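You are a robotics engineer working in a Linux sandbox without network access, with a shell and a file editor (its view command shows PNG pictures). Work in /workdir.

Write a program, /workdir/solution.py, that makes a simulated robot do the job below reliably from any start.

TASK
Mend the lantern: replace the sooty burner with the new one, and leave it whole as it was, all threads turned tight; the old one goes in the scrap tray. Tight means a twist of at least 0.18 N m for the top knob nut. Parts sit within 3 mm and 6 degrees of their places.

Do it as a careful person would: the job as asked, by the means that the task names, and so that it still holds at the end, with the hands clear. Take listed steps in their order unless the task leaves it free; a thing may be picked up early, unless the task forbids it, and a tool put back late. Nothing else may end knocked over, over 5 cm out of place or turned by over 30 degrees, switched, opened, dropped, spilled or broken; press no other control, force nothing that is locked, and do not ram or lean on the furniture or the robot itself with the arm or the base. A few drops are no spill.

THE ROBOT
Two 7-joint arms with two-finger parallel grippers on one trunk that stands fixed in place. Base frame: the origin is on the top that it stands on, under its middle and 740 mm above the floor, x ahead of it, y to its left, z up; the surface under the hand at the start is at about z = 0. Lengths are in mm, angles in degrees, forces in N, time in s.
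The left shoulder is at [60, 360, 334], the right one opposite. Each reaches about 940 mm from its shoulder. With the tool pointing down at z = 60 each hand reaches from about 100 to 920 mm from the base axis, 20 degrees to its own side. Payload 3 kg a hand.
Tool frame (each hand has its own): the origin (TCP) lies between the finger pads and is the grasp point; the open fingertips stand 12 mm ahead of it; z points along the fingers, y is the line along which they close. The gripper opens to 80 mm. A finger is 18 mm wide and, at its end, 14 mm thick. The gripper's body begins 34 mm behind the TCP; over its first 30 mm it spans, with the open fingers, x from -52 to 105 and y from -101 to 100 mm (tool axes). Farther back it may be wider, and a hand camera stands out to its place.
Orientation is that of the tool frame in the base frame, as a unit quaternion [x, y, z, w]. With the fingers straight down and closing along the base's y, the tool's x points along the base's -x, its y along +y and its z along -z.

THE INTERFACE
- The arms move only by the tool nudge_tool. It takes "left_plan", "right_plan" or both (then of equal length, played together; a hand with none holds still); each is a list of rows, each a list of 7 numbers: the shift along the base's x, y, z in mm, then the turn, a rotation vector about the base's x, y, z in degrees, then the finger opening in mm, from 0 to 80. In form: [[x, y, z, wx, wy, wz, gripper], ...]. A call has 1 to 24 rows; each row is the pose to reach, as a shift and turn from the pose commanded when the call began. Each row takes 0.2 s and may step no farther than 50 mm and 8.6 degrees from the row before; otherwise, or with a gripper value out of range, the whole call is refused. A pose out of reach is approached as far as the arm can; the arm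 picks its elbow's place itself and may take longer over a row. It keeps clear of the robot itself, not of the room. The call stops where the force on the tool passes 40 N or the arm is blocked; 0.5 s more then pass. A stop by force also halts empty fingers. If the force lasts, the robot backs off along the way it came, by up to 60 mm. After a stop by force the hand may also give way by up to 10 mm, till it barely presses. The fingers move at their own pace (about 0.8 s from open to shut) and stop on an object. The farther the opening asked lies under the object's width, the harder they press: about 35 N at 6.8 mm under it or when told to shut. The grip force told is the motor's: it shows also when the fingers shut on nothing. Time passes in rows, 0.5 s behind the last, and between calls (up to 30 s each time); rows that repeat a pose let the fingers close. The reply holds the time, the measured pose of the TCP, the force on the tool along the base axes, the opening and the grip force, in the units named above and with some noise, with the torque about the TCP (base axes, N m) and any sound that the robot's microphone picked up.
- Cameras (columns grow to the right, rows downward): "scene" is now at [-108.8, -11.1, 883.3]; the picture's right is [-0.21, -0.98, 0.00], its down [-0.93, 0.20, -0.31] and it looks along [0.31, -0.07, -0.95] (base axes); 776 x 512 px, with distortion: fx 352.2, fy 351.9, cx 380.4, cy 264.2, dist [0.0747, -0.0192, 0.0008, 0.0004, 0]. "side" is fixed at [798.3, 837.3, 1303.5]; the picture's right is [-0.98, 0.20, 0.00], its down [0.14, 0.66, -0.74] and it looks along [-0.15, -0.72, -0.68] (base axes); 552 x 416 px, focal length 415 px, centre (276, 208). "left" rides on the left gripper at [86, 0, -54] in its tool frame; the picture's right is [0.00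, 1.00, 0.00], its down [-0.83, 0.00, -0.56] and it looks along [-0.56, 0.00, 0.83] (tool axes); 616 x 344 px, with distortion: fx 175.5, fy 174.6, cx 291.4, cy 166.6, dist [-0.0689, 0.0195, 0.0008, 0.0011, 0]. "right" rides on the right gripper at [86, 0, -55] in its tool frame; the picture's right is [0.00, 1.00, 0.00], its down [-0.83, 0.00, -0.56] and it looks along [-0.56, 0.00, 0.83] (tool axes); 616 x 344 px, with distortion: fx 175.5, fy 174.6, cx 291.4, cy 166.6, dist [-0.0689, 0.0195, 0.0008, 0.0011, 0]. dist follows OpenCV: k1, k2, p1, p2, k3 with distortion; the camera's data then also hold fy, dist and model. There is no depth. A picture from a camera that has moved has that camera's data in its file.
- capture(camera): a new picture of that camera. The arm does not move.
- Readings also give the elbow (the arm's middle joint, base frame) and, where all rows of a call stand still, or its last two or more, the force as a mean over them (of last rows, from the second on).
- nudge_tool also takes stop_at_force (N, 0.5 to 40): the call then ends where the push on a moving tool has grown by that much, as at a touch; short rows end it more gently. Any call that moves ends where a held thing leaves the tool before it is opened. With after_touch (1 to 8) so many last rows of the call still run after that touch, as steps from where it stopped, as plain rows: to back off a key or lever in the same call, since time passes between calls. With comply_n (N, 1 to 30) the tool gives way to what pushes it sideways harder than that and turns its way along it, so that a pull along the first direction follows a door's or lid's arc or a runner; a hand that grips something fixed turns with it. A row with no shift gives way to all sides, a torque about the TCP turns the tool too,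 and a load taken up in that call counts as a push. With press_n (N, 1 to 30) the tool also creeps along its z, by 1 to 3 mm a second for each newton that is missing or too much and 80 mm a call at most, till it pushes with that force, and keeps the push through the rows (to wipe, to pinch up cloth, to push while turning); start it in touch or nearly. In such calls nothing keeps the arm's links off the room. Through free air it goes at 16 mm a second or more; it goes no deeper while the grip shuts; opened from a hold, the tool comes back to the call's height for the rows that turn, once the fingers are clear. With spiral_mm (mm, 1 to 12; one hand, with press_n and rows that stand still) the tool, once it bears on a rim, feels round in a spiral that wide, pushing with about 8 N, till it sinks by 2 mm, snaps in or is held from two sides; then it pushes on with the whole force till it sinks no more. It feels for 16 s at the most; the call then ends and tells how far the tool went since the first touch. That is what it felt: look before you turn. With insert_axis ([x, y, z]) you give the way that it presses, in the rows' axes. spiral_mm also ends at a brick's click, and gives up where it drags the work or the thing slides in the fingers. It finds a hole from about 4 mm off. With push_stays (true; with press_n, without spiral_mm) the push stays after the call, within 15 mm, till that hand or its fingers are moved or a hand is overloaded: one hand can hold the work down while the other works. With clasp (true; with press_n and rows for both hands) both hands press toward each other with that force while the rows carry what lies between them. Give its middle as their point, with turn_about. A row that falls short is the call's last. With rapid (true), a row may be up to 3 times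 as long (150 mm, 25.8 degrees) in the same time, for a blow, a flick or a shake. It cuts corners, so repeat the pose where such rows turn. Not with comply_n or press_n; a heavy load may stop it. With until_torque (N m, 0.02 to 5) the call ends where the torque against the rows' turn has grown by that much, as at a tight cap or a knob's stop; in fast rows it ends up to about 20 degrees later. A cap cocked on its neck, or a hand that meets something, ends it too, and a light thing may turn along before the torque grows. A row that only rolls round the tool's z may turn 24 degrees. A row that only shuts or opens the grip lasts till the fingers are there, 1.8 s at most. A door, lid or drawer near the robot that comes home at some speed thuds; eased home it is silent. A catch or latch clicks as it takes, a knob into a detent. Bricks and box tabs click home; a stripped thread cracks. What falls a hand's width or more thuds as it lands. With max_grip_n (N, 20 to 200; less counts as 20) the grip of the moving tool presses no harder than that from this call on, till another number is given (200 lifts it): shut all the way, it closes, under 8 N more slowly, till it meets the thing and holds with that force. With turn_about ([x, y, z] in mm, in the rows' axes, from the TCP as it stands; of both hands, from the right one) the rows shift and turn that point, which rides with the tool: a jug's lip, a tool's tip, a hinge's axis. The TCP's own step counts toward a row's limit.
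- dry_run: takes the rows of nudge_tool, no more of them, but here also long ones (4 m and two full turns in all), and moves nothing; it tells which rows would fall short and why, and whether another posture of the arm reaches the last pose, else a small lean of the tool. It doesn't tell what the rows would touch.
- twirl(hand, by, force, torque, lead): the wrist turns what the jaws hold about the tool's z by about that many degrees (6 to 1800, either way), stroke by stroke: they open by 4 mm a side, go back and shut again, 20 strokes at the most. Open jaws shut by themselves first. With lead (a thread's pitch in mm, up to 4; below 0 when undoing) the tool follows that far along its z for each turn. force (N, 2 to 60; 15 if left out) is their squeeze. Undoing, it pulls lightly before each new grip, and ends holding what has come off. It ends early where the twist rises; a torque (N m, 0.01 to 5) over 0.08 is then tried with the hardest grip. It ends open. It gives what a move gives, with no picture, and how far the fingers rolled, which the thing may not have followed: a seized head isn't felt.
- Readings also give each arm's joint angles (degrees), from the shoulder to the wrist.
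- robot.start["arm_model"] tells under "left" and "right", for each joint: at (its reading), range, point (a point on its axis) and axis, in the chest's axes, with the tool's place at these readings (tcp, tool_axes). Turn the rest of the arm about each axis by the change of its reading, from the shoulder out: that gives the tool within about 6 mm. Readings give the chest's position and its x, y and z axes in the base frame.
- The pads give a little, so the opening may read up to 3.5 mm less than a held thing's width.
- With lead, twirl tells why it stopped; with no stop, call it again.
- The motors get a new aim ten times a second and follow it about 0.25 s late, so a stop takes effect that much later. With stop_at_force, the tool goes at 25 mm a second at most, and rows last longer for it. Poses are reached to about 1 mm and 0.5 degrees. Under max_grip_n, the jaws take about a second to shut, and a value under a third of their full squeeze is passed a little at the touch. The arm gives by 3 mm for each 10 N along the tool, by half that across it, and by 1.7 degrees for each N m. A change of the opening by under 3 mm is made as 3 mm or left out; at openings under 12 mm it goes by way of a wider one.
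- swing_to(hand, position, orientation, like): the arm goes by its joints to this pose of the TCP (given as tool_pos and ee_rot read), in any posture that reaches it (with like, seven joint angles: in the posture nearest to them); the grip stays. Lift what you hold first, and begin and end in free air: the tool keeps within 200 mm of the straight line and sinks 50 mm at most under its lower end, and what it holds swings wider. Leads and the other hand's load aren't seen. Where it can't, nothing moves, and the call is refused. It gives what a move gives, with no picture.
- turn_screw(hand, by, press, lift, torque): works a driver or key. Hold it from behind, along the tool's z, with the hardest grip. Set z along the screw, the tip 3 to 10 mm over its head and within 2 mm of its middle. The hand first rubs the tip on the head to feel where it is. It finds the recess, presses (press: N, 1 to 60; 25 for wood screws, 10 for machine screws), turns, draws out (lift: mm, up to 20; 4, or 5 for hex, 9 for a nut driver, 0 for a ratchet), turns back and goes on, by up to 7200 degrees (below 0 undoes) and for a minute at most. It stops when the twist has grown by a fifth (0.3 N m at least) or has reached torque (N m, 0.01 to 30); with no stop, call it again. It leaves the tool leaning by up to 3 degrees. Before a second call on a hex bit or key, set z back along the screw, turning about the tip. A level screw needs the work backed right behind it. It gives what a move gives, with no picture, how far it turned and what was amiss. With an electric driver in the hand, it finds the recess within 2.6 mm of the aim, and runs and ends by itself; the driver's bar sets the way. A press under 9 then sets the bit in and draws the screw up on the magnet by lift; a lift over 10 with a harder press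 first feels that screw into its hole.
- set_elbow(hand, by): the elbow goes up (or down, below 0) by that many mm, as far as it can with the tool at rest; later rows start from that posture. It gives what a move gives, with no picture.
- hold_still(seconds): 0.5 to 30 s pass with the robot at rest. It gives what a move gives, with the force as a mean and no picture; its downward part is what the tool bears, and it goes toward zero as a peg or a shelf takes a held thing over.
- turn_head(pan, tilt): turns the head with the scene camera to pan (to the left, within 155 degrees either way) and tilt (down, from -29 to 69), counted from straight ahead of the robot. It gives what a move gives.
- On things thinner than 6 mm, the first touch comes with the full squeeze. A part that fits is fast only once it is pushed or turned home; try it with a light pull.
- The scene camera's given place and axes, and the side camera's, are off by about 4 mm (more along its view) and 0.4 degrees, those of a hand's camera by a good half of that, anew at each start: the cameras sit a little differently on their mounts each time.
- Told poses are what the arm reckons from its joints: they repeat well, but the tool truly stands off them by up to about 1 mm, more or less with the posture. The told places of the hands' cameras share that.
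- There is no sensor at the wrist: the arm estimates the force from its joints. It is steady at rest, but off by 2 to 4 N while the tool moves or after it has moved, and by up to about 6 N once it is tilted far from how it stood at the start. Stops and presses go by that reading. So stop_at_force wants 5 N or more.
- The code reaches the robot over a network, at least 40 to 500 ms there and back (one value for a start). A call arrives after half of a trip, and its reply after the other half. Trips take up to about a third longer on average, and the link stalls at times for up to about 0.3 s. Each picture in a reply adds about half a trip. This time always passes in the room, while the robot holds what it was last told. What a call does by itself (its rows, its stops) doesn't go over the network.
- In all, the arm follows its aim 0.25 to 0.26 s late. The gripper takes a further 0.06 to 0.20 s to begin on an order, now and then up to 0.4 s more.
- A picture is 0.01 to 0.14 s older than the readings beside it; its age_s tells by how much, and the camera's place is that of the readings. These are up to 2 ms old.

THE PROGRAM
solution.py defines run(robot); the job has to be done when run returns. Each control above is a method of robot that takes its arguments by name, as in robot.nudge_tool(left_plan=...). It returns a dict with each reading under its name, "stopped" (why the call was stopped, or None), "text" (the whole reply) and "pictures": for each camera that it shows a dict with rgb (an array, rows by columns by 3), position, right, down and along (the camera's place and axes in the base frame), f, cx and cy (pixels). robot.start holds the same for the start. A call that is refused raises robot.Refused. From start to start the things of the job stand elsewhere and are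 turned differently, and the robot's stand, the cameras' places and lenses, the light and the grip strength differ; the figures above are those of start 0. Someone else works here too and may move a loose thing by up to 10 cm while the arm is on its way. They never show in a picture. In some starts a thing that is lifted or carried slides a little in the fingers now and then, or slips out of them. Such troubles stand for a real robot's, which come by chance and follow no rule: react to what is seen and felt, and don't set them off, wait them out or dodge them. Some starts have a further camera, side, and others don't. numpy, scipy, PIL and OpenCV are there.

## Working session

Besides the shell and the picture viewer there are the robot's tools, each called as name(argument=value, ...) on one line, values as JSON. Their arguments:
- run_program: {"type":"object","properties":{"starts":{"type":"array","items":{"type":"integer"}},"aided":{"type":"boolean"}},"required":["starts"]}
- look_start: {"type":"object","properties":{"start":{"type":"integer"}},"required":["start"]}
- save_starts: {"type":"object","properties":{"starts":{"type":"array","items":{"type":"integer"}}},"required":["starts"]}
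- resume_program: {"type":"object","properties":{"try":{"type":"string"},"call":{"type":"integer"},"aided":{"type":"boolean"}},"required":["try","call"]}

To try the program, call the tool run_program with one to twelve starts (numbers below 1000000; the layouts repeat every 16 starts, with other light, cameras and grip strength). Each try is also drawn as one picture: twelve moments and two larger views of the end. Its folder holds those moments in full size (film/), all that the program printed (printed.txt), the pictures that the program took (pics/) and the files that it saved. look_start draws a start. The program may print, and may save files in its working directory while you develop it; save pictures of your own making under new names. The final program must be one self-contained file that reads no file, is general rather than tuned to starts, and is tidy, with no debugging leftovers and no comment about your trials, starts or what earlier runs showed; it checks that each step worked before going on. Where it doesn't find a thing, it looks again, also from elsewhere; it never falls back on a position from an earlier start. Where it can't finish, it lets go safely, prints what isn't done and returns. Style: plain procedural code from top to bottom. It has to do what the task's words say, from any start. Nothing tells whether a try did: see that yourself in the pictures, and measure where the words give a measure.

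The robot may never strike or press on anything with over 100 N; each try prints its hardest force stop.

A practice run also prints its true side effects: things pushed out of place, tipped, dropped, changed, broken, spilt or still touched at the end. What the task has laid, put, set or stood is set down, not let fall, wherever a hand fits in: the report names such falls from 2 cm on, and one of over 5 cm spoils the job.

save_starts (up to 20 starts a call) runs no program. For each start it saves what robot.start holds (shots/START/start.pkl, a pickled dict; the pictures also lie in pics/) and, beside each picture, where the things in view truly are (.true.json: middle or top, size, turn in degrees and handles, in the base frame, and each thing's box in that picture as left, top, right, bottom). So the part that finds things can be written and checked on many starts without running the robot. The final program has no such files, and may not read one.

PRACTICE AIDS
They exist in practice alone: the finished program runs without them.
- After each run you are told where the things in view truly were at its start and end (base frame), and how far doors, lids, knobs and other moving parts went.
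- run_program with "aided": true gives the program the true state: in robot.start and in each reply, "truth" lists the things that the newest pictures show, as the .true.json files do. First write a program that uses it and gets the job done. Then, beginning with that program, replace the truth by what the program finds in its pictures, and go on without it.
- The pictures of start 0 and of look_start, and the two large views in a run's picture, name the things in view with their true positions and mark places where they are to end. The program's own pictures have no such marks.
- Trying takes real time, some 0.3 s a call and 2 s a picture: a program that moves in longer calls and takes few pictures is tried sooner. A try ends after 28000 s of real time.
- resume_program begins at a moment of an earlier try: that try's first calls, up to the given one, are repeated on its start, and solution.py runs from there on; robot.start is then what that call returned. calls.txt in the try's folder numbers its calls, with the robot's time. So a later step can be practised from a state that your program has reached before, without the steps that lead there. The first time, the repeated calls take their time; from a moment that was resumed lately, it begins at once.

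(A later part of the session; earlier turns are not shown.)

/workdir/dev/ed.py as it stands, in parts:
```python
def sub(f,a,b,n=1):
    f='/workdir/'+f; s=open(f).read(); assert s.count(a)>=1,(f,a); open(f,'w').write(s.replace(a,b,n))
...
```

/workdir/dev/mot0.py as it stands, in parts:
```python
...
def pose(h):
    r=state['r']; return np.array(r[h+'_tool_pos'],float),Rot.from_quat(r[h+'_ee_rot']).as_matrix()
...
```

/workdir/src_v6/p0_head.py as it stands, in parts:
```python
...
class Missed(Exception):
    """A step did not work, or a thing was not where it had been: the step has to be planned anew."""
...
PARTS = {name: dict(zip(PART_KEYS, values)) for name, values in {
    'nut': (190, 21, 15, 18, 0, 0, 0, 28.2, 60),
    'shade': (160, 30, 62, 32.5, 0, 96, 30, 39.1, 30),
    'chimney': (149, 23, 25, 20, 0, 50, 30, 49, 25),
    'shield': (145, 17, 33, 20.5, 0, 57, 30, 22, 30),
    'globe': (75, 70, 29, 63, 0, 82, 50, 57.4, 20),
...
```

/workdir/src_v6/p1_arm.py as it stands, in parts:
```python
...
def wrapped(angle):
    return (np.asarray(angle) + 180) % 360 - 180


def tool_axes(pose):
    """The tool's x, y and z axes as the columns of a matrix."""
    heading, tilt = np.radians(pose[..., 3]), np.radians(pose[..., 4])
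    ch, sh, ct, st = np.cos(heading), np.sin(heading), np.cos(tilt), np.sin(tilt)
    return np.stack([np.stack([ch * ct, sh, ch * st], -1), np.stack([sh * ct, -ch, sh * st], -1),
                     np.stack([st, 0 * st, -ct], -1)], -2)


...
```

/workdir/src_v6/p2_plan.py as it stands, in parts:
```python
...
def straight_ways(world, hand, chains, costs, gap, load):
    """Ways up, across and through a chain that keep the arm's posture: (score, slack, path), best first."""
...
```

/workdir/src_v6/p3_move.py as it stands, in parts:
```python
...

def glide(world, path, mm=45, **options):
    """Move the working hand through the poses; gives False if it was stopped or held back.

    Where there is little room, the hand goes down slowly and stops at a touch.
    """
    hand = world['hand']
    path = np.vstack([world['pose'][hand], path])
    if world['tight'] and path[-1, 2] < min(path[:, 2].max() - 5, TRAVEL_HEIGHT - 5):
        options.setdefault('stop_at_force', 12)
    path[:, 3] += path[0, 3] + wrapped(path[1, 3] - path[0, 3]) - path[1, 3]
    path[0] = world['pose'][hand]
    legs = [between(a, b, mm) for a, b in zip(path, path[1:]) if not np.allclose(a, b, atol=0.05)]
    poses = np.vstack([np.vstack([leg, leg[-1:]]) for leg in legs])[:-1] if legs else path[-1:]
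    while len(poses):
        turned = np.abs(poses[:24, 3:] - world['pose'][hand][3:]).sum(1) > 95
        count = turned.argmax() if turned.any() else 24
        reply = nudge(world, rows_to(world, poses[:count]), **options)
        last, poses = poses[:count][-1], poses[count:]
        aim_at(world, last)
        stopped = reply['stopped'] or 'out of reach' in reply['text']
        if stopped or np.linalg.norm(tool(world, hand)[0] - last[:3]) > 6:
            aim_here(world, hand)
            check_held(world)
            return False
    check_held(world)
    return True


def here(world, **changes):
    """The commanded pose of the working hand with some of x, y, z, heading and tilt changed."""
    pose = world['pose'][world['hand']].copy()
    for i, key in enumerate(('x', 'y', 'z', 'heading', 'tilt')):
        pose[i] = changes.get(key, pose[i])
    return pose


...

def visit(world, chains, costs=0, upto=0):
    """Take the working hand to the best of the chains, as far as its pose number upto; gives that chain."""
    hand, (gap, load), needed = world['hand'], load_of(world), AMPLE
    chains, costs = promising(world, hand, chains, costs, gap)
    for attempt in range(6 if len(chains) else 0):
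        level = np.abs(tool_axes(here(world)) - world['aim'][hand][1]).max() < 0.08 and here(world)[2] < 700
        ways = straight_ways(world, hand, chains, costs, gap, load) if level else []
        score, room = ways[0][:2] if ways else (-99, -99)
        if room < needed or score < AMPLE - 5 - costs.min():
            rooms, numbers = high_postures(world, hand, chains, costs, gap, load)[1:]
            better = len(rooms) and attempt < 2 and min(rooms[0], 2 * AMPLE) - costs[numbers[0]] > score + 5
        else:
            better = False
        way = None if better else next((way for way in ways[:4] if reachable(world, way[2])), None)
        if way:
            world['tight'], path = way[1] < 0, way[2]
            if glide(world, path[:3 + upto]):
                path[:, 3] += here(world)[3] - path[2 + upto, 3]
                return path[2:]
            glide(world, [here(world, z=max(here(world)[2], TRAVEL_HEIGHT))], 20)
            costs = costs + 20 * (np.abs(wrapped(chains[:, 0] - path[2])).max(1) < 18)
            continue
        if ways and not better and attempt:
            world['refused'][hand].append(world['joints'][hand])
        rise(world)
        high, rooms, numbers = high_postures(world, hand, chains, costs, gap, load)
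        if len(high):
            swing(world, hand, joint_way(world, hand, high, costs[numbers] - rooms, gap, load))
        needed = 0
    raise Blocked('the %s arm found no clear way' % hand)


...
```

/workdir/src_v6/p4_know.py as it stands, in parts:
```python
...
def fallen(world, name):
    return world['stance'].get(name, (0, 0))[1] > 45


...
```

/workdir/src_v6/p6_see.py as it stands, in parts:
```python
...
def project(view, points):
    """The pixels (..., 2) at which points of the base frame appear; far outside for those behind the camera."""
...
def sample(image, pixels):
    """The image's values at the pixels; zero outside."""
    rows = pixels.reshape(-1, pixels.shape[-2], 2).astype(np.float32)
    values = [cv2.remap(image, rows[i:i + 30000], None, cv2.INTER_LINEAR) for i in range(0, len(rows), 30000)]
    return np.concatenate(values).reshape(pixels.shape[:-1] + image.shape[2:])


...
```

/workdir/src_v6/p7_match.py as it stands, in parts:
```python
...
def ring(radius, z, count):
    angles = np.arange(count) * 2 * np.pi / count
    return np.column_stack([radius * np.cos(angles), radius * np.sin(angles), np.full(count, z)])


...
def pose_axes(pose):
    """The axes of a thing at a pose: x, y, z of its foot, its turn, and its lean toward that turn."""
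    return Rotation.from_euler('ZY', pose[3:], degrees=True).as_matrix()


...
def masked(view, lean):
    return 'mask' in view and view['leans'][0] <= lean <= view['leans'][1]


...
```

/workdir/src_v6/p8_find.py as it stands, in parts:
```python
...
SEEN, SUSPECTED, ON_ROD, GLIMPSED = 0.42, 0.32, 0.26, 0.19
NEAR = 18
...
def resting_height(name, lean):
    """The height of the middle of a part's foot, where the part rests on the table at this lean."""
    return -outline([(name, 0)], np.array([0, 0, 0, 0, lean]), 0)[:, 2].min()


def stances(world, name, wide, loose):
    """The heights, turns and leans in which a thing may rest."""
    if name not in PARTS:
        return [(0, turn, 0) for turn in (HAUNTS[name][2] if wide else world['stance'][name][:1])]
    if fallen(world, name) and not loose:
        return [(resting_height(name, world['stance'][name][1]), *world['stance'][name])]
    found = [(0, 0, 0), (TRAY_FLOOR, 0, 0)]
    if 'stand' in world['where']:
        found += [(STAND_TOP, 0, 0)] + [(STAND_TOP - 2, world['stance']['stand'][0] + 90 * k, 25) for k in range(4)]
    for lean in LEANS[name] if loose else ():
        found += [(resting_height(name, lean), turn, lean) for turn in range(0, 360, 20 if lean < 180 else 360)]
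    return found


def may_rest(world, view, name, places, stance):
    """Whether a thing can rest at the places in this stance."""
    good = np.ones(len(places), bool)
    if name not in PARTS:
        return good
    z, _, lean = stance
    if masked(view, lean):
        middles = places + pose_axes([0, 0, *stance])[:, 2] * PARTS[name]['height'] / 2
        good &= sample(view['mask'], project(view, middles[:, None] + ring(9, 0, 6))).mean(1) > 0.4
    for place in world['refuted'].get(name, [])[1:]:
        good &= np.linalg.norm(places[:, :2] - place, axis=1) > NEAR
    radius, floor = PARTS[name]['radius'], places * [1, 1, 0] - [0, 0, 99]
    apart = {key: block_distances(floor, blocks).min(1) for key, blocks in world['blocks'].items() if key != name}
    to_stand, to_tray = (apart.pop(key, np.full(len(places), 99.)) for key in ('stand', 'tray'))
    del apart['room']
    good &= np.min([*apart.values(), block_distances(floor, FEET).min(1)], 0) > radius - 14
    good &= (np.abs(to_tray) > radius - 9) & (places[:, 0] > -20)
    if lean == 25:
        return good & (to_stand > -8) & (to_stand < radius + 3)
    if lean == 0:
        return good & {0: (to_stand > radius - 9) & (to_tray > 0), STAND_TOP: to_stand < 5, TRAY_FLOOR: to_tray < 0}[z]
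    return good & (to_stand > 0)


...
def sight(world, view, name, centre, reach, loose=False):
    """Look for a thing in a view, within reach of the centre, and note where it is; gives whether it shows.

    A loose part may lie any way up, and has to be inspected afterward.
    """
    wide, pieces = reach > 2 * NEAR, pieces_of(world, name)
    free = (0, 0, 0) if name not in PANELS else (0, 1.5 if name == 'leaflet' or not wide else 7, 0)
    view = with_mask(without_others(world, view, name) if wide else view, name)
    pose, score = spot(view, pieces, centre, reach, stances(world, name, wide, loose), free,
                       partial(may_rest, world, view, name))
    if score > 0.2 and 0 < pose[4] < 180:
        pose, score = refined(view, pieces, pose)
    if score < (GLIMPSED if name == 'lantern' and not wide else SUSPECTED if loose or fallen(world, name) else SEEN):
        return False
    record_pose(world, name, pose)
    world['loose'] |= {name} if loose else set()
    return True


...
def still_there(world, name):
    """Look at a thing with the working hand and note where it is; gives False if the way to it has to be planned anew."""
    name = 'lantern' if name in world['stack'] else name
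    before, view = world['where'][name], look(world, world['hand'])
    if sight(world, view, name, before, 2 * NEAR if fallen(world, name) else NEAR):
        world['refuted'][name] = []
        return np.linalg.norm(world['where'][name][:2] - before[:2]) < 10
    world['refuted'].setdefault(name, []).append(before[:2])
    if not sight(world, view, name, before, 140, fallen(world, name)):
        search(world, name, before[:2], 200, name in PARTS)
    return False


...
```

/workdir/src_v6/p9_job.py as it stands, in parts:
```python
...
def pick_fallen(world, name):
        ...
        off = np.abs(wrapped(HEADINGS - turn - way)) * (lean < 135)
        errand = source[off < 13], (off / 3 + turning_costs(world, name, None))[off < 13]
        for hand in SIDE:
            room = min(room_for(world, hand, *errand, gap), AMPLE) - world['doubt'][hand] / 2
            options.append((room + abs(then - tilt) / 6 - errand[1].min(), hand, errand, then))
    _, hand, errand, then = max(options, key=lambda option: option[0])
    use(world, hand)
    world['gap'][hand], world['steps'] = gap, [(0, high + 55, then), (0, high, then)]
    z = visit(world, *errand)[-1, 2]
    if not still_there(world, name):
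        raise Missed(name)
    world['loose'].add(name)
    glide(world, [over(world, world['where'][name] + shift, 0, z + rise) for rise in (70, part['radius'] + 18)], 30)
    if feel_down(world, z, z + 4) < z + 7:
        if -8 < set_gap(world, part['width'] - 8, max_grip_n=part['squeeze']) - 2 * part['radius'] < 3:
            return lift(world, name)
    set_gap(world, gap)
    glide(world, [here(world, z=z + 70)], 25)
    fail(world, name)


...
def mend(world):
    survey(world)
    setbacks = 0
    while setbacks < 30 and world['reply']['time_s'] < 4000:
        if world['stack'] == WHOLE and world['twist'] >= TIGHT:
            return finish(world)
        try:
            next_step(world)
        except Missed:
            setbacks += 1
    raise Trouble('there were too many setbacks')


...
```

```bash
cd /workdir; for s in 1 3 8 9 11 12; do echo "=== $s"; grep -E "^(> (pick_fallen|inspect|find_loose|search|relay)|DROP|SETBACK|Stopped|CRASH)|INSPECT|TRUTH" runs/033_start$s/log.txt | cut -c1-150 | head -70; done 2>&1 | head -330
```

```text
=== 1
> relay burner
DROP burner
      TRUTH burner [256.   4.  73.] -> [307. -34.  16.] tilt 90 yaw 54.0
> find_loose burner
> search burner 300 True
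SETBACK Dropped('burner')
> inspect burner
    INSPECT burner [305.8 -34.9   4.5] [144.8  90. ] err [-1.2 -0.9  0.5] T 90 54.0
> pick_fallen burner
      TRUTH burner [195.   0.  18.] -> [198.  -3.  12.] tilt 0 yaw 9.0
> inspect burner
    INSPECT burner [197.4  -2.6   0. ] [0. 0.] err [-0.6  0.4  0. ] T 0 9.0
> relay burner
      TRUTH top knob nut [ 165. -170.  200.] -> [ 164. -169.  204.] tilt 0 yaw 53.0
      TRUTH top knob nut [ 164. -169.  204.] -> [ 164. -169.  214.] tilt 0 yaw 17.0
DROP nut
      TRUTH top knob nut [306.  22.  37.] -> [308.  19.  13.] tilt 55 yaw 168.0
> find_loose nut
SETBACK Dropped('nut')
> inspect nut
    INSPECT nut [307.6  19.3   2.3] [209.6  55. ] err [-0.4  0.3 -0.2] T 55 168.0
> pick_fallen nut
> inspect nut
    INSPECT nut [ 336.7 -343.5    0. ] [0. 0.] err [ 0.7  0.5 -0.5] T 0 -154.0
DROP chimney
      TRUTH slotted chimney [ 293. -178.   71.] -> [ 335. -238.   13.] tilt 178 yaw -29.0
> find_loose chimney
SETBACK Dropped('chimney')
> inspect chimney
> search chimney 300 True
SETBACK Missed('chimney')
> inspect chimney
    INSPECT chimney [ 335.6 -237.4    0. ] [  0. 180.] err [ 1.6 -0.4 -0.5] T 180 -29.0
> pick_fallen chimney
      TRUTH slotted chimney [ 35. 183.  26.] -> [ 43. 184.  24.] tilt 90 yaw 62.0
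> inspect chimney
    INSPECT chimney [ 42.  184.   13.5] [332.  90.] err [-1.  0.  1.] T 90 62.0
> pick_fallen chimney
> inspect chimney
    INSPECT chimney [ 39.2 120.9   0. ] [0. 0.] err None T None None
DROP globe
> find_loose globe
SETBACK Dropped('globe')
> inspect globe
    INSPECT globe [ 367.6 -271.5   -6.2] [300.  90.] err None T None None
> pick_fallen globe
> inspect globe
> search globe 300 True
SETBACK Missed('globe')
> inspect globe
    INSPECT globe [ 636.5 -310.3   -6.2] [180.  90.] err None T None None
> pick_fallen globe
SETBACK Blocked('the left arm found no clear way')
> pick_fallen globe
SETBACK Blocked('the right arm found no clear way')
> pick_fallen globe
SETBACK Blocked('the left arm found no clear way')
> pick_fallen globe
SETBACK Blocked('the right arm found no clear way')
SETBACK GIVEUP globe the right arm found no clear way
DROP mantle
> find_loose mantle
> search mantle 300 True
SETBACK Dropped('mantle')
> inspect mantle
    INSPECT mantle [ 274.7 -113.8    0. ] [0. 0.] err None T None None
DROP sooty burner
> find_loose sooty burner
SETBACK Dropped('sooty burner')
> inspect sooty burner
=== 3
> relay burner
DROP burner
      TRUTH burner [257. -15.  38.] -> [280. -47.  12.] tilt 180 yaw -117.0
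> find_loose burner
SETBACK Dropped('burner')
> inspect burner
    INSPECT burner [280.3 -46.9   0. ] [  0. 180.] err [0.3 0.1 0. ] T 180 -117.0
> pick_fallen burner
      TRUTH burner [280. -47.  12.] -> [282. -51.  12.] tilt 180 yaw -122.0
      TRUTH burner [464. 221.  16.] -> [461. 220.  16.] tilt 90 yaw 105.0
> inspect burner
    INSPECT burner [462.6 219.8   4.5] [15.2 90. ] err [ 1.6 -0.2  0.5] T 90 105.0
> pick_fallen burner
      TRUTH burner [282.  -1.  21.] -> [277.   2.  12.] tilt 0 yaw 37.0
> inspect burner
    INSPECT burner [277.    0.9   0. ] [0. 0.] err [-0.  -1.1  0. ] T 0 37.0
> relay burner
      TRUTH top knob nut [ 105. -156.  200.] -> [ 105. -156.  204.] tilt 0 yaw 109.0
      TRUTH top knob nut [ 105. -156.  204.] -> [ 104. -156.  214.] tilt 0 yaw 73.0
DROP nut
      TRUTH top knob nut [215.  24.  54.] -> [257.  -5.  11.] tilt 180 yaw 109.0
> find_loose nut
SETBACK Dropped('nut')
> inspect nut
    INSPECT nut [258.   -5.2  -0.1] [  0. 180.] err [ 1.  -0.2 -0.6] T 180 109.0
> pick_fallen nut
      TRUTH top knob nut [218.  87.  19.] -> [213.  74.  13.] tilt 56 yaw 87.0
> inspect nut
    INSPECT nut [214.7  72.5   2.3] [120.  55.] err [ 1.7 -0.5 -0.2] T 55 85.0
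> pick_fallen nut
> inspect nut
    INSPECT nut [141.7 161.7   0. ] [0. 0.] err [ 0.7  0.7 -0.5] T 0 5.0
DROP chimney
      TRUTH slotted chimney [ 325. -263.   44.] -> [ 343. -269.   12.] tilt 0 yaw -41.0
> find_loose chimney
SETBACK Dropped('chimney')
> inspect chimney
    INSPECT chimney [ 344.7 -268.5    0. ] [0. 0.] err [ 1.7  0.5 -0.5] T 0 -41.0
SETBACK Blocked('the left arm found no clear way')
DROP mantle
      TRUTH gauze mantle [283. 109.  74.] -> [308.  73.  13.] tilt 91 yaw 111.0
> find_loose mantle
SETBACK Dropped('mantle')
> inspect mantle
    INSPECT mantle [307.   71.5  -4. ] [201.2  90. ] err [ 1.  -0.5  1. ] T 90 112.0
> pick_fallen mantle
      TRUTH gauze mantle [ 198. -321.   22.] -> [ 208. -312.   18.] tilt 0 yaw 158.0
> inspect mantle
SETBACK Blocked('the right arm found no clear way')
> inspect mantle
SETBACK Blocked('the left arm found no clear way')
> inspect mantle
SETBACK Blocked('the left arm found no clear way')
> inspect mantle
SETBACK Blocked('the right arm found no clear way')
> inspect mantle
SETBACK Blocked('the right arm found no clear way')
> inspect mantle
SETBACK Blocked('the left arm found no clear way')
> inspect mantle
SETBACK Blocked('the left arm found no clear way')
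> inspect mantle
SETBACK Blocked('the right arm found no clear way')
> inspect mantle
SETBACK Blocked('the right arm found no clear way')
> inspect mantle
SETBACK Blocked('the left arm found no clear way')
> inspect mantle
SETBACK Blocked('the left arm found no clear way')
> inspect mantle
=== 8
> relay burner
DROP burner
> find_loose burner
SETBACK Dropped('burner')
> inspect burner
      TRUTH burner [ 245. -223.   37.] -> [ 206. -204.   12.] tilt 180 yaw -111.0
      TRUTH burner [ 206. -204.   12.] -> [ 181. -193.   12.] tilt 180 yaw -115.0
      TRUTH burner [ 181. -193.   12.] -> [ 168. -187.   12.] tilt 180 yaw -116.0
    INSPECT burner [ 171.6 -185.4    0. ] [  0. 180.] err [3.6 1.6 0. ] T 180 -116.0
> pick_fallen burner
> find_loose burner
SETBACK Dropped('burner')
> inspect burner
    INSPECT burner [ 290.  -168.3    0. ] [  0. 180.] err None T None None
> pick_fallen burner
      TRUTH burner [ 167. -187.   52.] -> [ 290. -167.   12.] tilt 180 yaw -66.0
      TRUTH burner [ 157. -137.   19.] -> [ 163. -137.   16.] tilt 90 yaw -133.0
> inspect burner
    INSPECT burner [ 161.8 -135.9    4.5] [136.4  90. ] err [-1.2  1.1  0.5] T 90 -133.0
> pick_fallen burner
> find_loose burner
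SETBACK Dropped('burner')
> inspect burner
    INSPECT burner [ 189.9 -168.1    4.5] [318.  90.] err [1.9 0.9 0.5] T 90 -135.0
> pick_fallen burner
      TRUTH burner [179. -99.  21.] -> [ 181. -102.   12.] tilt 0 yaw 4.0
> inspect burner
    INSPECT burner [ 180.9 -100.7    0. ] [0. 0.] err [-0.1  1.3  0. ] T 0 4.0
> relay burner
      TRUTH top knob nut [  22. -145.  200.] -> [  22. -145.  204.] tilt 0 yaw -101.0
      TRUTH top knob nut [  22. -145.  204.] -> [  21. -145.  214.] tilt 0 yaw 37.0
DROP nut
      TRUTH top knob nut [221. -73.  57.] -> [223. -72.  13.] tilt 55 yaw 20.0
> find_loose nut
SETBACK Dropped('nut')
> inspect nut
    INSPECT nut [223.2 -71.4   2.3] [277.2  55. ] err [ 0.2  0.6 -0.2] T 55 20.0
> pick_fallen nut
> inspect nut
    INSPECT nut [ 221.6 -220.3    0. ] [0. 0.] err [ 0.6  0.7 -0.5] T 0 39.0
DROP chimney
      TRUTH slotted chimney [254.  35.  85.] -> [303.  44.  13.] tilt 178 yaw 56.0
> find_loose chimney
SETBACK Dropped('chimney')
> inspect chimney
    INSPECT chimney [302.4  43.9   0. ] [  0. 180.] err None T None None
> pick_fallen chimney
      TRUTH slotted chimney [115.  98.  26.] -> [119. 104.  24.] tilt 90 yaw 106.0
> inspect chimney
    INSPECT chimney [120.  102.6  13.5] [194.  90.] err [ 1.  -1.4  1. ] T 90 106.0
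> pick_fallen chimney
> search chimney 200 True
SETBACK Missed('chimney')
> inspect chimney
> search chimney 300 True
SETBACK Missed('chimney')
> inspect chimney
> search chimney 300 True
SETBACK Missed('chimney')
> inspect chimney
    INSPECT chimney [119.3 103.   13.5] [195.6  90. ] err [ 0.3 -1.   1. ] T 90 106.0
> pick_fallen chimney
> search chimney 200 True
SETBACK Missed('chimney')
> inspect chimney
    INSPECT chimney [117.8 103.4  13.5] [15.6 90. ] err [-1.2 -0.6  1. ] T 90 106.0
> pick_fallen chimney
SETBACK Missed('chimney')
SETBACK GIVEUP chimney chimney
> inspect chimney
=== 9
> relay burner
> find_loose burner
SETBACK Dropped('burner')
> inspect burner
    INSPECT burner [ 284.4 -434.5    4.5] [ 8. 90.] err [0.4 0.5 0.5] T 90 99.0
> pick_fallen burner
Stopped: row 1 steps farther than a row can; nothing moved
=== 11
> relay burner
DROP burner
      TRUTH burner [336. 236.  50.] -> [415. 255.  16.] tilt 90 yaw -139.0
> find_loose burner
> search burner 300 True
SETBACK Dropped('burner')
> inspect burner
    INSPECT burner [415.4 255.8   4.5] [130.8  90. ] err [ 0.4 -0.2  0.5] T 90 -139.0
> pick_fallen burner
      TRUTH burner [240.  39.  22.] -> [241.  41.  12.] tilt 0 yaw -23.0
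> inspect burner
    INSPECT burner [240.7  41.    0. ] [0. 0.] err [-0.3  0.   0. ] T 0 -23.0
> relay burner
      TRUTH top knob nut [137. -21. 200.] -> [137. -21. 204.] tilt 0 yaw -112.0
      TRUTH top knob nut [137. -21. 204.] -> [137. -21. 213.] tilt 0 yaw 27.0
DROP nut
      TRUTH top knob nut [326. 117.  82.] -> [331.  91.  13.] tilt 58 yaw 148.0
      TRUTH top knob nut [331.  91.  13.] -> [330.  93.  13.] tilt 55 yaw 149.0
> find_loose nut
SETBACK Dropped('nut')
> inspect nut
    INSPECT nut [330.5  93.5   2.3] [220.  55.] err [ 0.5  0.5 -0.2] T 55 149.0
> pick_fallen nut
      TRUTH top knob nut [ 239. -101.   11.] -> [ 238. -100.   11.] tilt 0 yaw 134.0
> inspect nut
    INSPECT nut [238.6 -99.2   0. ] [0. 0.] err [ 0.6  0.8 -0.5] T 0 134.0
DROP chimney
      TRUTH slotted chimney [305. -15.  55.] -> [333.   8.  12.] tilt 0 yaw -98.0
> find_loose chimney
SETBACK Dropped('chimney')
> inspect chimney
    INSPECT chimney [332.5   8.7   0. ] [0. 0.] err [-0.5  0.7 -0.5] T 0 -98.0
DROP globe
      TRUTH lantern globe [313. 213.  69.] -> [354. 170.  29.] tilt 90 yaw 105.0
      TRUTH lantern globe [354. 170.  29.] -> [357. 153.  28.] tilt 90 yaw 105.0
> find_loose globe
SETBACK Dropped('globe')
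> inspect globe
> search globe 300 True
SETBACK Missed('globe')
> inspect globe
SETBACK Blocked('the right arm found no clear way')
> inspect globe
SETBACK Blocked('the left arm found no clear way')
> inspect globe
SETBACK Blocked('the left arm found no clear way')
> inspect globe
SETBACK Blocked('the right arm found no clear way')
SETBACK GIVEUP globe the right arm found no clear way
> inspect globe
> search globe 300 True
SETBACK Missed('globe')
SETBACK GIVEUP globe globe
> inspect globe
    INSPECT globe [357.1 152.8  -6.2] [15.6 90. ] err [ 0.1 -0.2  0.8] T 90 105.0
> pick_fallen globe
SETBACK Blocked('the left arm found no clear way')
SETBACK GIVEUP globe the left arm found no clear way
DROP mantle
      TRUTH gauze mantle [273.  34.  89.] -> [364. 104.  13.] tilt 90 yaw 84.0
> find_loose mantle
> search mantle 300 True
SETBACK Dropped('mantle')
> inspect mantle
    INSPECT mantle [361.3 102.7  -4. ] [-4.4 90. ] err [-0.7 -2.3  1. ] T 90 84.0
> pick_fallen mantle
SETBACK Blocked('the left arm found no clear way')
> pick_fallen mantle
SETBACK Blocked('the right arm found no clear way')
> pick_fallen mantle
=== 12
> relay burner
DROP burner
      TRUTH burner [197.  80.  74.] -> [241. 132.  16.] tilt 90 yaw 178.0
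> find_loose burner
> search burner 300 True
SETBACK Dropped('burner')
> inspect burner
    INSPECT burner [237.  138.3   0. ] [0. 0.] err [-3.   6.3 -4. ] T 90 178.0
> relay burner
> search burner 200 True
SETBACK Missed('burner')
> inspect burner
    INSPECT burner [240.3 135.    0. ] [0. 0.] err [ 0.3  3.  -4. ] T 90 178.0
> relay burner
> search burner 200 True
SETBACK Missed('burner')
> inspect burner
    INSPECT burner [240.3 133.2   4.5] [29.2 90. ] err [0.3 1.2 0.5] T 90 178.0
> pick_fallen burner
SETBACK Blocked('the left arm found no clear way')
> pick_fallen burner
SETBACK Blocked('the right arm found no clear way')
> pick_fallen burner
SETBACK Blocked('the left arm found no clear way')
> pick_fallen burner
SETBACK Blocked('the right arm found no clear way')
SETBACK GIVEUP burner the right arm found no clear way
      TRUTH top knob nut [ 140. -105.  200.] -> [ 140. -105.  204.] tilt 0 yaw 17.0
      TRUTH top knob nut [ 140. -105.  204.] -> [ 140. -104.  213.] tilt 0 yaw -18.0
DROP nut
      TRUTH top knob nut [455. 214.  40.] -> [456. 212.  13.] tilt 55 yaw 5.0
> find_loose nut
SETBACK Dropped('nut')
> inspect nut
    INSPECT nut [455.7 212.8   2.3] [36.8 55. ] err [-0.3  0.8 -0.2] T 55 5.0
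> pick_fallen nut
      TRUTH top knob nut [240. -21.  11.] -> [240. -21.  11.] tilt 0 yaw -94.0
```

```bash
cd /workdir; tail -42 runs/033_start9/log.txt | cut -c1-260; echo; grep -n -A14 "> inspect mantle" runs/033_start3/log.txt | sed -n 18,60p | cut -c1-220
```

```text
    SIGHT right stand reach 300  ok 0.73 [ 214.9 -410.7    0. ] [-1.  0.] err [0.9 0.3 0. ] T 0
    SIGHT right burner reach 300  ok 0.75 [ 260. -441.    9.] [0. 0.] err [0. 1. 0.] T 0
> relay burner
> pick_anyhow burner
  #13 t31 nudge r n8 [ 261.7 -442.1   87.5] h150 t44 g58.1 F[1 0 1] Tz0.18 q[-116  -43  103  155   43   78  -32]  
    SIGHT right burner reach 18  ok 0.76 [ 258.9 -441.     9. ] [0. 0.] err [-1.1  1.   0. ] T 0
  #15 t33 nudge r n4 [ 261.3 -442.3   50.9] h150 t44 g58.1 F[ 0 -1 -2] Tz0.07 q[-123  -45  113  154   48   74  -34]  
  #16 t34 nudge r n5 [ 260.7 -442.7   27.4] h150 t44 g58.1 F[-1 -1  0] Tz0.11 q[-128  -48  118  152   51   72  -35]  
  #17 t37 nudge r n1 [ 260.7 -442.7   27.4] h150 t44 g31.1 F[-1 -1  1] Tz0.11 q[-128  -48  118  152   51   72  -35]  
  #18 t38 nudge r n3 [ 261.2 -442.7   66.5] h150 t44 g11.9 F[ 1  0 -2] Tz-0.06 q[-120  -44  109  154   45   75  -33]  ['stopped in row 3 (right hand): the held thing left the tool; the commanded pose is now the measured one']
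  #19 t40 nudge r n1 [ 261.3 -442.8   66.7] h150 t44 g44.0 F[ 1  0 -2] Tz-0.06 q[-120  -44  109  154   45   75  -33]  
  #20 t42 nudge r n8 [ 261.  -442.7  245.3] h150 t44 g44.0 F[ 0 -1 -1] Tz-0.07 q[-92 -50  66 153  27 102 -31]  
> find_loose burner
    SIGHT right burner reach 250 F ok 0.46 [ 284.5 -435.3    4.5] [ 7.2 90. ] err [ 0.5 -0.3  0.5] T 90
SETBACK Dropped('burner')
> inspect burner
  #23 t47 nudge r n7 [ 319.1 -455.7  118.4] h150 t25 g59.9 F[-1 -3  0] Tz-0.01 q[-100  -46   88  157   51   72  -32]  
  #25 t50 nudge r n6 [ 319.  -454.7  330.1] h150 t25 g59.9 F[2 0 1] Tz0.08 q[-86 -57  52 145  30 103 -30]  
  #26 t53 swing r n0 [ 218.8 -410.3  461.4] h177 t12 g59.9 F[ 3 -1  0] Tz0.05 q[ -8 -64   0 146  -6 110  -7]  
  #27 t56 swing r n0 [ 319.5 -415.5  330.1] h-150 t25 g59.9 F[ 1  0 -1] Tz0.14 q[ 66 -67 -51 148 -41 113  12]  
  #29 t58 nudge r n6 [ 318.6 -415.5  119. ] h-150 t25 g59.9 F[ 0 -1  0] Tz-0.05 q[ 71 -62 -86 160 -69  89  18]  
    INSPECT burner [ 284.4 -434.5    4.5] [ 8. 90.] err [0.4 0.5 0.5] T 90 99.0
> pick_fallen burner
  #31 t63 nudge r n6 [ 318.3 -415.6  330.4] h-150 t25 g62.9 F[ 0 -1 -1] Tz-0.26 q[ 65 -67 -51 148 -41 113  12]  
  #32 t66 swing r n0 [ 307.3 -422.2  299.4] h-179 t65 g62.9 F[1 0 1] Tz-0.25 q[ 81 -24 -80 135 -21 121  35]  
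  #33 t68 swing r n0 [ 334.  -413.7  395.7] h115 t28 g62.9 F[ 0  1 -1] Tz-0.03 q[  95   13 -106  121   -2  132   63]  
  #34 t70 swing r n0 [ 282.3 -435.   330.1] h-0 t-22 g62.9 F[ 0 -1  0] Tz0.12 q[  91   86 -126  152   35  111  108]  
  #36 t81 nudge r n7 [ 281.7 -435.1   87.5] h0 t-22 g62.9 F[2 0 0] Tz0.14 q[ 97  85 -82 164  76  91 114] {'stop_at_force': 12} 
    SIGHT right burner reach 36  ok 0.59 [ 285.  -435.5    4.5] [10. 90.] err [ 1.  -0.5  0.5] T 90
  #38 t84 nudge r n4 [ 282.3 -436.1   51.6] h0 t-22 g62.9 F[ 0  1 -1] Tz0.07 q[ 94  83 -74 162  82  87 114] {'stop_at_force': 12} 
  #39 t86 nudge r n7 [ 282.1 -436.2   17.2] h0 t-22 g62.9 F[ 1 -2  1] Tz0.12 q[ 92  83 -68 160  88  84 114]  
  #40 t89 nudge r n1 [ 282.2 -436.1   17.3] h0 t-22 g32.4 F[ 1 -2  1] Tz0.11 q[ 92  83 -68 160  88  84 114]  
  #41 t90 nudge r n3 [ 281.6 -436.    57.1] h0 t-22 g32.4 F[ 0 -1 -2] Tz-0.18 q[ 95  83 -76 163  81  88 114]  
  #42 t95 nudge r n9 [ 282.  -435.8  330.3] h20 t-22 g32.4 F[0 0 1] Tz-0.03 q[  99   86 -126  154   33  104   95]  
  #43 t98 swing r n0 [ 236.6 -455.   289.6] h28 t-62 g32.4 F[-1  0  0] Tz-0.37 q[ 85  43 -96 146  -2 111  67]  
  #44 swing_to REFUSED it found no way there; nothing moved [ 336.  -468.3  321.4] [ 73.  -3. -66. 137. -39. 119.  43.]
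  #44 nudge_tool REFUSED row 1 steps farther than a row can; nothing moved 0 0
Stopped: row 1 steps farther than a row can; nothing moved
> let_go_safely
> park burner
  #44 nudge_tool REFUSED row 1 steps farther than a row can; nothing moved 0 0
Not done: the old burner is not in the scrap tray; the burner is not on the lantern

376-  #351 t762 nudge r n8 [ 269.7 -319.7  329.5] h-135 t58 g59.6 F[-3  4  2] Tz0.46 q[ 25 -22   3 146 -16 112 -16]  
377-  #352 t765 swing r n0 [ 237.6 -333.3  329.5] h160 t25 g59.6 F[1 0 1] Tz0.13 q[ 64 -86 -49 159 -25 108  74]  
378-  #353 dry: right hand would fall short: row 3 (row 3: the arm would meet the robot's body; short by 47.0 mm and 0.0 degrees; no clear posture reaches the last pose from here; it does with the tool turned by [-13
379-  #354 dry: right hand would fall short: row 3 (row 3: the arm would meet the robot's body; short by 47.0 mm and 0.0 degrees; no clear posture reaches the last pose from here; it does with the tool turned by [-13
380-  #355 dry: right hand would fall short: row 3 (row 3: the arm would meet the robot's body; short by 47.0 mm and 0.0 degrees; no clear posture reaches the last pose from here; it does with the tool turned by [-13
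381-  #356 dry: right hand would fall short: row 3 (row 3: the arm would meet the robot's body; short by 47.0 mm and 0.0 degrees; no clear posture reaches the last pose from here; it does with the tool turned by [-13
382-  #357 dry: right hand would fall short: row 3 (row 3: the arm would meet the robot's body; short by 47.0 mm and 0.0 degrees; no clear posture reaches the last pose from here; it does with the tool turned by [-13
383-  #358 dry: right hand would fall short: row 3 (row 3: the arm would meet the robot's body; short by 47.0 mm and 0.0 degrees; no clear posture reaches the last pose from here; it does with the tool turned by [-13
384-  #359 dry: right hand would fall short: row 3 (row 3: the arm would meet the robot's body; short by 47.0 mm and 0.0 degrees; no clear posture reaches the last pose from here; it does with the tool turned by [-13
385-  #360 dry: right hand would fall short: row 3 (row 3: the arm would meet the robot's body; short by 47.0 mm and 0.0 degrees; no clear posture reaches the last pose from here; it does with the tool turned by [-13
386-  #361 dry: right hand would fall short: row 3 (row 3: the arm would meet the robot's body; short by 47.0 mm and 0.0 degrees; no clear posture reaches the last pose from here; it does with the tool turned by [-13
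387-  #362 dry: right hand would fall short: row 3 (row 3: the arm would meet the robot's body; short by 47.0 mm and 0.0 degrees; no clear posture reaches the last pose from here; it does with the tool turned by [-13
388-SETBACK Blocked('the right arm found no clear way')
389:> inspect mantle
390-> rest right
391-  #363 t773 swing r n0 [ 319.4 -402.8  594.6] h141 t-19 g59.6 F[0 2 0] Tz0.00 q[ 20 -62 -10 131 -19  92  50]  
392-  #364 t775 swing r n0 [ 476.2 -281.2  729.2] h153 t-44 g59.6 F[-1  3  0] Tz-0.15 q[-23 -37  29 104 -13  75  27]  
393-  #365 t778 swing r n0 [ 668.  -286.6  788.8] h175 t-52 g59.6 F[-1  5  0] Tz-0.32 q[-65 -11  67  76  -8  59   4]  
394-  #366 t780 swing r n0 [ 519.5 -547.4 1072.8] h174 t-93 g59.6 F[1 6 0] Tz-0.54 q[-110   12  106   47   -2   43  -19]  
395-SETBACK Blocked('the left arm found no clear way')
396:> inspect mantle
397-SETBACK Blocked('the left arm found no clear way')
398:> inspect mantle
399-> rest left
400-SETBACK Blocked('the right arm found no clear way')
401:> inspect mantle
402-SETBACK Blocked('the right arm found no clear way')
403:> inspect mantle
404-> rest right
405-SETBACK Blocked('the left arm found no clear way')
406:> inspect mantle
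407-SETBACK Blocked('the left arm found no clear way')
408:> inspect mantle
409-> rest left
410-SETBACK Blocked('the right arm found no clear way')
411:> inspect mantle
412-SETBACK Blocked('the right arm found no clear way')
413:> inspect mantle
414-> rest right
415-SETBACK Blocked('the left arm found no clear way')
416:> inspect mantle
417-SETBACK Blocked('the left arm found no clear way')
418:> inspect mantle
```

```bash
cd /workdir; for s in 1 12; do echo "=== $s"; grep -E "^(> (pick_fallen|inspect|find_loose|search|relay)|DROP|SETBACK|Stopped|CRASH)|INSPECT|TRUTH" runs/033_start$s/log.txt | cut -c1-130 | tail -n +$([ $s = 1 ] && echo 70 || echo 36) | head -48; done; echo; grep -B12 -m1 "SETBACK Blocked" runs/033_start3/log.txt | cut -c1-200; grep -c "dry:" runs/030_*/log.txt; grep -c "REFUSED" runs/030_*/log.txt runs/033_*/log.txt
```

```text
=== 1
> inspect sooty burner
    INSPECT sooty burner [ 215.2 -298.4    3.4] [120. 119.] err None T None None
> pick_fallen sooty burner
SETBACK Blocked('the left arm found no clear way')
> pick_fallen sooty burner
SETBACK Blocked('the right arm found no clear way')
> pick_fallen sooty burner
SETBACK Blocked('the left arm found no clear way')
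> pick_fallen sooty burner
SETBACK Blocked('the right arm found no clear way')
> pick_fallen sooty burner
SETBACK Blocked('the left arm found no clear way')
SETBACK GIVEUP sooty burner the left arm found no clear way
=== 12
> pick_fallen nut
      TRUTH top knob nut [240. -21.  11.] -> [240. -21.  11.] tilt 0 yaw -94.0
> inspect nut
    INSPECT nut [240.  -21.1   0. ] [0. 0.] err [ 0.  -0.1 -0.5] T 0 -94.0
DROP chimney
      TRUTH slotted chimney [256.  67.  53.] -> [275.  77.  26.] tilt 69 yaw -129.0
      TRUTH slotted chimney [275.  77.  26.] -> [280.  72.  24.] tilt 90 yaw -128.0
> find_loose chimney
SETBACK Dropped('chimney')
> inspect chimney
> search chimney 300 True
SETBACK Missed('chimney')
> inspect chimney
    INSPECT chimney [278.2  71.4  13.5] [322.8  90. ] err [-1.8 -0.6  1. ] T 90 -128.0
> pick_fallen chimney
SETBACK Missed('chimney')
> inspect chimney
> search chimney 300 True
SETBACK Missed('chimney')
> inspect chimney
    INSPECT chimney [275.7  71.7  13.5] [335.6  90. ] err [-4.3 -0.3  1. ] T 90 -128.0
> pick_fallen chimney
SETBACK Missed('chimney')
> inspect chimney
> search chimney 300 True
SETBACK Missed('chimney')
SETBACK GIVEUP chimney chimney
> inspect chimney
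    INSPECT chimney [280.2  70.1  13.5] [143.2  90. ] err [ 0.2 -1.9  1. ] T 90 -128.0
> pick_fallen chimney
      TRUTH slotted chimney [141.  40.  19.] -> [139.  41.  12.] tilt 180 yaw -57.0
> inspect chimney
    INSPECT chimney [139.4  40.2   0. ] [  0. 180.] err [ 0.4 -0.8 -0.5] T 180 -57.0
> pick_fallen chimney
      TRUTH slotted chimney [158.  15.  26.] -> [157.  22.  24.] tilt 90 yaw 151.0
> inspect chimney
    INSPECT chimney [157.5  24.3  13.5] [238.8  90. ] err [0.5 2.3 1. ] T 90 151.0
> pick_fallen chimney
      TRUTH slotted chimney [160.  21.  24.] -> [161.  22.  12.] tilt 0 yaw 150.0
> inspect chimney
    INSPECT chimney [160.6  21.8   0. ] [0. 0.] err [-0.4 -0.2 -0.5] T 0 150.0
DROP globe
      TRUTH lantern globe [267.  84. 111.] -> [291.  41.  36.] tilt 179 yaw 144.0
      TRUTH lantern globe [291.  41.  36.] -> [289.  45.  35.] tilt 180 yaw 144.0
> find_loose globe
SETBACK Dropped('globe')
> inspect globe
    INSPECT globe [288.4  44.4   0. ] [0. 0.] err [-0.6 -0.6  0. ] T 180 144.0

  #282 t618 nudge l n1 [219.5  40.2  25.5] h150 t30 g45.6 F[ 0  1 -1] Tz0.13 q[ 38  23  19 144   9  42  19]  
  #283 t619 nudge l n2 [219.   40.3  75.7] h150 t30 g45.6 F[-1  1  0] Tz0.06 q[ 37  14  21 145  11  49  18]  
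    SIGHT left shield reach 18  ok 0.77 [220.3  40.5   0. ] [0. 0.] err [ 1.3  0.5 -0.5] T 0
> take globe
  #286 t624 nudge l n11 [ 106.1 -156.1  277.7] h150 t50 g79.7 F[-2  1  0] Tz0.08 q[ 46  23  31 103  23  94  41]  
    SIGHT left lantern reach 18  ok 0.70 [ 105.9 -155.6    0. ] [0. 0.] err [1.3 0.5 0. ] T 0
  #288 t626 nudge l n1 [ 106.2 -156.3  277.9] h150 t50 g79.7 F[-1  1  0] Tz0.09 q[ 46  23  31 103  23  94  41]  
  #289 t627 nudge l n4 [ 105.9 -156.3  165.7] h150 t50 g79.7 F[ 0  2 -1] Tz0.08 q[ 48  33  29 106  20  82  38]  
  #290 t629 nudge l n6 [ 105.4 -156.   137.5] h150 t50 g79.7 F[-1  2  1] Tz0.17 q[ 48  35  28 106  19  79  37]  
  #291 t632 nudge l n1 [ 105.5 -156.   137.6] h150 t50 g57.4 F[-1  2  1] Tz0.17 q[ 48  35  28 106  19  79  37]  
  #292 t635 nudge l n10 [ 106.2 -155.7  278. ] h150 t50 g57.5 F[-1  1 -3] Tz-0.09 q[ 45  23  31 103  23  93  41]  
  #293 t637 nudge l n2 [ 105.8 -155.5  330.2] h150 t50 g57.5 F[-1  2 -2] Tz-0.06 q[ 44  20  32 100  25  99  44]  
SETBACK Blocked('the left arm found no clear way')
runs/030_start0/log.txt:0
runs/030_start1/log.txt:0
runs/030_start10/log.txt:1
runs/030_start13/log.txt:0
runs/030_start15/log.txt:1
runs/030_start2/log.txt:1
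runs/030_start0/log.txt:0
runs/030_start1/log.txt:0
runs/030_start10/log.txt:0
runs/030_start13/log.txt:0
runs/030_start15/log.txt:0
runs/030_start2/log.txt:0
runs/033_start1/log.txt:0
runs/033_start11/log.txt:0
runs/033_start12/log.txt:1
runs/033_start3/log.txt:1
runs/033_start8/log.txt:0
runs/033_start9/log.txt:3
```

```bash
cd /workdir; cat > dev/x4.py <<'E'
from ed import *
sub('src/p3_move.py', '''def glide(world, path, mm=45, **options):
    """Move the working hand through the poses; gives False if it was stopped or held back.

    Where there is little room, the hand goes down slowly and stops at a touch.
    """
    hand = world['hand']
''', '''def is_level(world):
    """Whether the working hand is in a pose from which it can glide; a swing may leave it rolled or far up."""
    return np.abs(tool_axes(here(world)) - world['aim'][world['hand']][1]).max() < 0.06 and here(world)[2] < 700


def glide(world, path, mm=45, **options):
    """Move the working hand through the poses; gives False if it was stopped or held back.

    Where there is little room, the hand goes down slowly and stops at a touch.
    """
    if not is_level(world):
        return False
    hand = world['hand']
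''')
sub('src/p3_move.py', '''        level = np.abs(tool_axes(here(world)) - world['aim'][hand][1]).max() < 0.08 and here(world)[2] < 700
        ways = straight_ways(world, hand, chains, costs, gap, load) if level else []
''', '''        ways = straight_ways(world, hand, chains, costs, gap, load) if is_level(world) else []
''')
sub('src/p3_move.py', '''            costs = costs + 20 * (np.abs(wrapped(chains[:, 0] - path[2])).max(1) < 18)
            continue
        if ways and not better and attempt:
            world['refused'][hand].append(world['joints'][hand])
''', '''            costs = costs + 20 * alike(chains, path[2])
            continue
        if ways and not better and attempt:
            world['refused'][hand].append(world['joints'][hand])
            costs = costs + 10 * alike(chains, ways[0][2][2])
''')
sub('src/p3_move.py', '''def visit(world, chains''', '''def alike(chains, pose):
    """Which of the chains begin near the pose."""
    change = chains[:, 0] - pose
    return (np.abs(change[:, :3]).max(1) < 18) & (np.abs(wrapped(change[:, 3:])).max(1) < 18)


def visit(world, chains''')
sub('src/p9_job.py', '''    z = visit(world, *errand)[-1, 2]
    if not still_there(world, name):
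        raise Missed(name)
    world['loose'].add(name)
''', '''    z = visit(world, *errand)[-1, 2]
    world['loose'].add(name)
''')
sub('src/p9_job.py', '''        except Missed:
            setbacks += 1''', '''        except (Missed, world['robot'].Refused):
            setbacks += 1''')
sub('src/p8_find.py', '''    if fallen(world, name) and not loose:
        return [(resting_height(name, world['stance'][name][1]), *world['stance'][name])]
''', '')
sub('src/p8_find.py', "SUSPECTED if loose or fallen(world, name) else SEEN", "SUSPECTED if loose else SEEN")
sub('src/p8_find.py', "before, 2 * NEAR if fallen(world, name) else NEAR):", "before, NEAR):")
sub('src/p8_find.py', "before, 140, fallen(world, name)):", "before, 140):")
sub('src/p8_find.py', '''    z, _, lean = stance
    if masked(view, lean):
        middles = places + pose_axes([0, 0, *stance])[:, 2] * PARTS[name]['height'] / 2
        good &= sample(view['mask'], project(view, middles[:, None] + ring(9, 0, 6))).mean(1) > 0.4
''', '''    z, _, lean = stance
    places = places + pose_axes([0, 0, *stance])[:, 2] * PARTS[name]['height'] / 2 * (lean > 45 or masked(view, lean))
    if masked(view, lean):
        good &= sample(view['mask'], project(view, places[:, None] + ring(9, 0, 6))).mean(1) > 0.4
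''')
E
cd dev; python3 x4.py; cat ed.py; cat t14.py
```

```text
def sub(f,a,b,n=1):
    f='/workdir/'+f; s=open(f).read(); assert s.count(a)>=1,(f,a); open(f,'w').write(s.replace(a,b,n))
def cut(f,a,b,new):
    """replace from the start of a up to the start of b (None: the end)"""
    f='/workdir/'+f; s=open(f).read(); i=s.index(a); j=s.index(b,i+1) if b else len(s); open(f,'w').write(s[:i]+new+s[j:])
from fall import *
import w as W, itertools
from multiprocessing import Pool
A=samples(['032_start%d'%k for k in (1,4,7,9,12,14)]+['031_start%d'%k for k in (3,5,6,8,11)])
G={}
for run,s,n,t in A:
    p=s['picture']; c=np.array(t['centre']); d=p['position']-c
    if s['camera']=='scene' or np.linalg.norm(d)>220 or n in('shade',) or n=='sooty burner' and t['tilt']==0 and c[2]>14: continue
    G.setdefault((run,n,tuple(c),t['tilt']),[]).append((s,d/np.linalg.norm(d),t))
P=[(k,a,b) for k,L in G.items() for a,b in list(itertools.combinations(L[:4],2)) if a[1]@b[1]<np.cos(np.radians(28))]
def one(i):
    (run,n,c,tilt),a,b=P[i]; c=np.array(c); views=[]
    for s in (a[0],b[0]):
        w=world_of(s); v=view_of(w,s['camera'],s['picture'])
        if sample(v['free'],project(v,c[None]))[0]<1 or project(v,c[None])[0,1]<12: return None
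        if n in MASKS: v['mask']=coloured(v['tones'],*np.array(MASKS[n]).T).astype(np.float32)
        views.append(v)
    forget(w,n); ST=stances(w,n,False,True); res={}
    for v in views:
        for lean in {s[2] for s in ST}:
            pose=spot(v,[(n,0)],c[:2]+[7,-5],33,[s for s in ST if s[2]==lean],allowed=partial(may_rest,w,v,n))[0]
            if pose is None: continue
            sc=np.mean([settle(u,[(n,0)],pose,[.3,.3,0,4*(0<lean<180),0])[1] for u in views])
            if sc>res.get(lean,(0,))[0]: res[lean]=(sc,pose)
    return run,n,tilt,a[2]['yaw'],res
if len(sys.argv)>1: W.XA,W.XB,W.XC=map(float,sys.argv[1:4])
R=[r for r in Pool(2).map(one,range(len(P))) if r]; ok=0
for run,n,tilt,yaw,res in R:
    tilt=0 if n in('globe','mantle') and tilt>170 else tilt
    best=max(res,key=lambda l:res[l][0]+0.03*(l==0)); de=wrapped(2*(res[best][1][3]-yaw-90))/2 if tilt==90 else 0
    g=abs(best-tilt)<15 and abs(de)<20; ok+=g
    second=sorted(v[0] for v in res.values())[-2] if len(res)>1 else 0
    if not g or len(sys.argv)<2 and (res[best][0]-second<0.05 or res[best][0]<.45): print('ok ' if g else 'BAD',run[-7:],n,tilt,'de%.0f'%de,{l:round(float(v[0]),2) for l,v in res.items()})
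print(ok,len(R))
```

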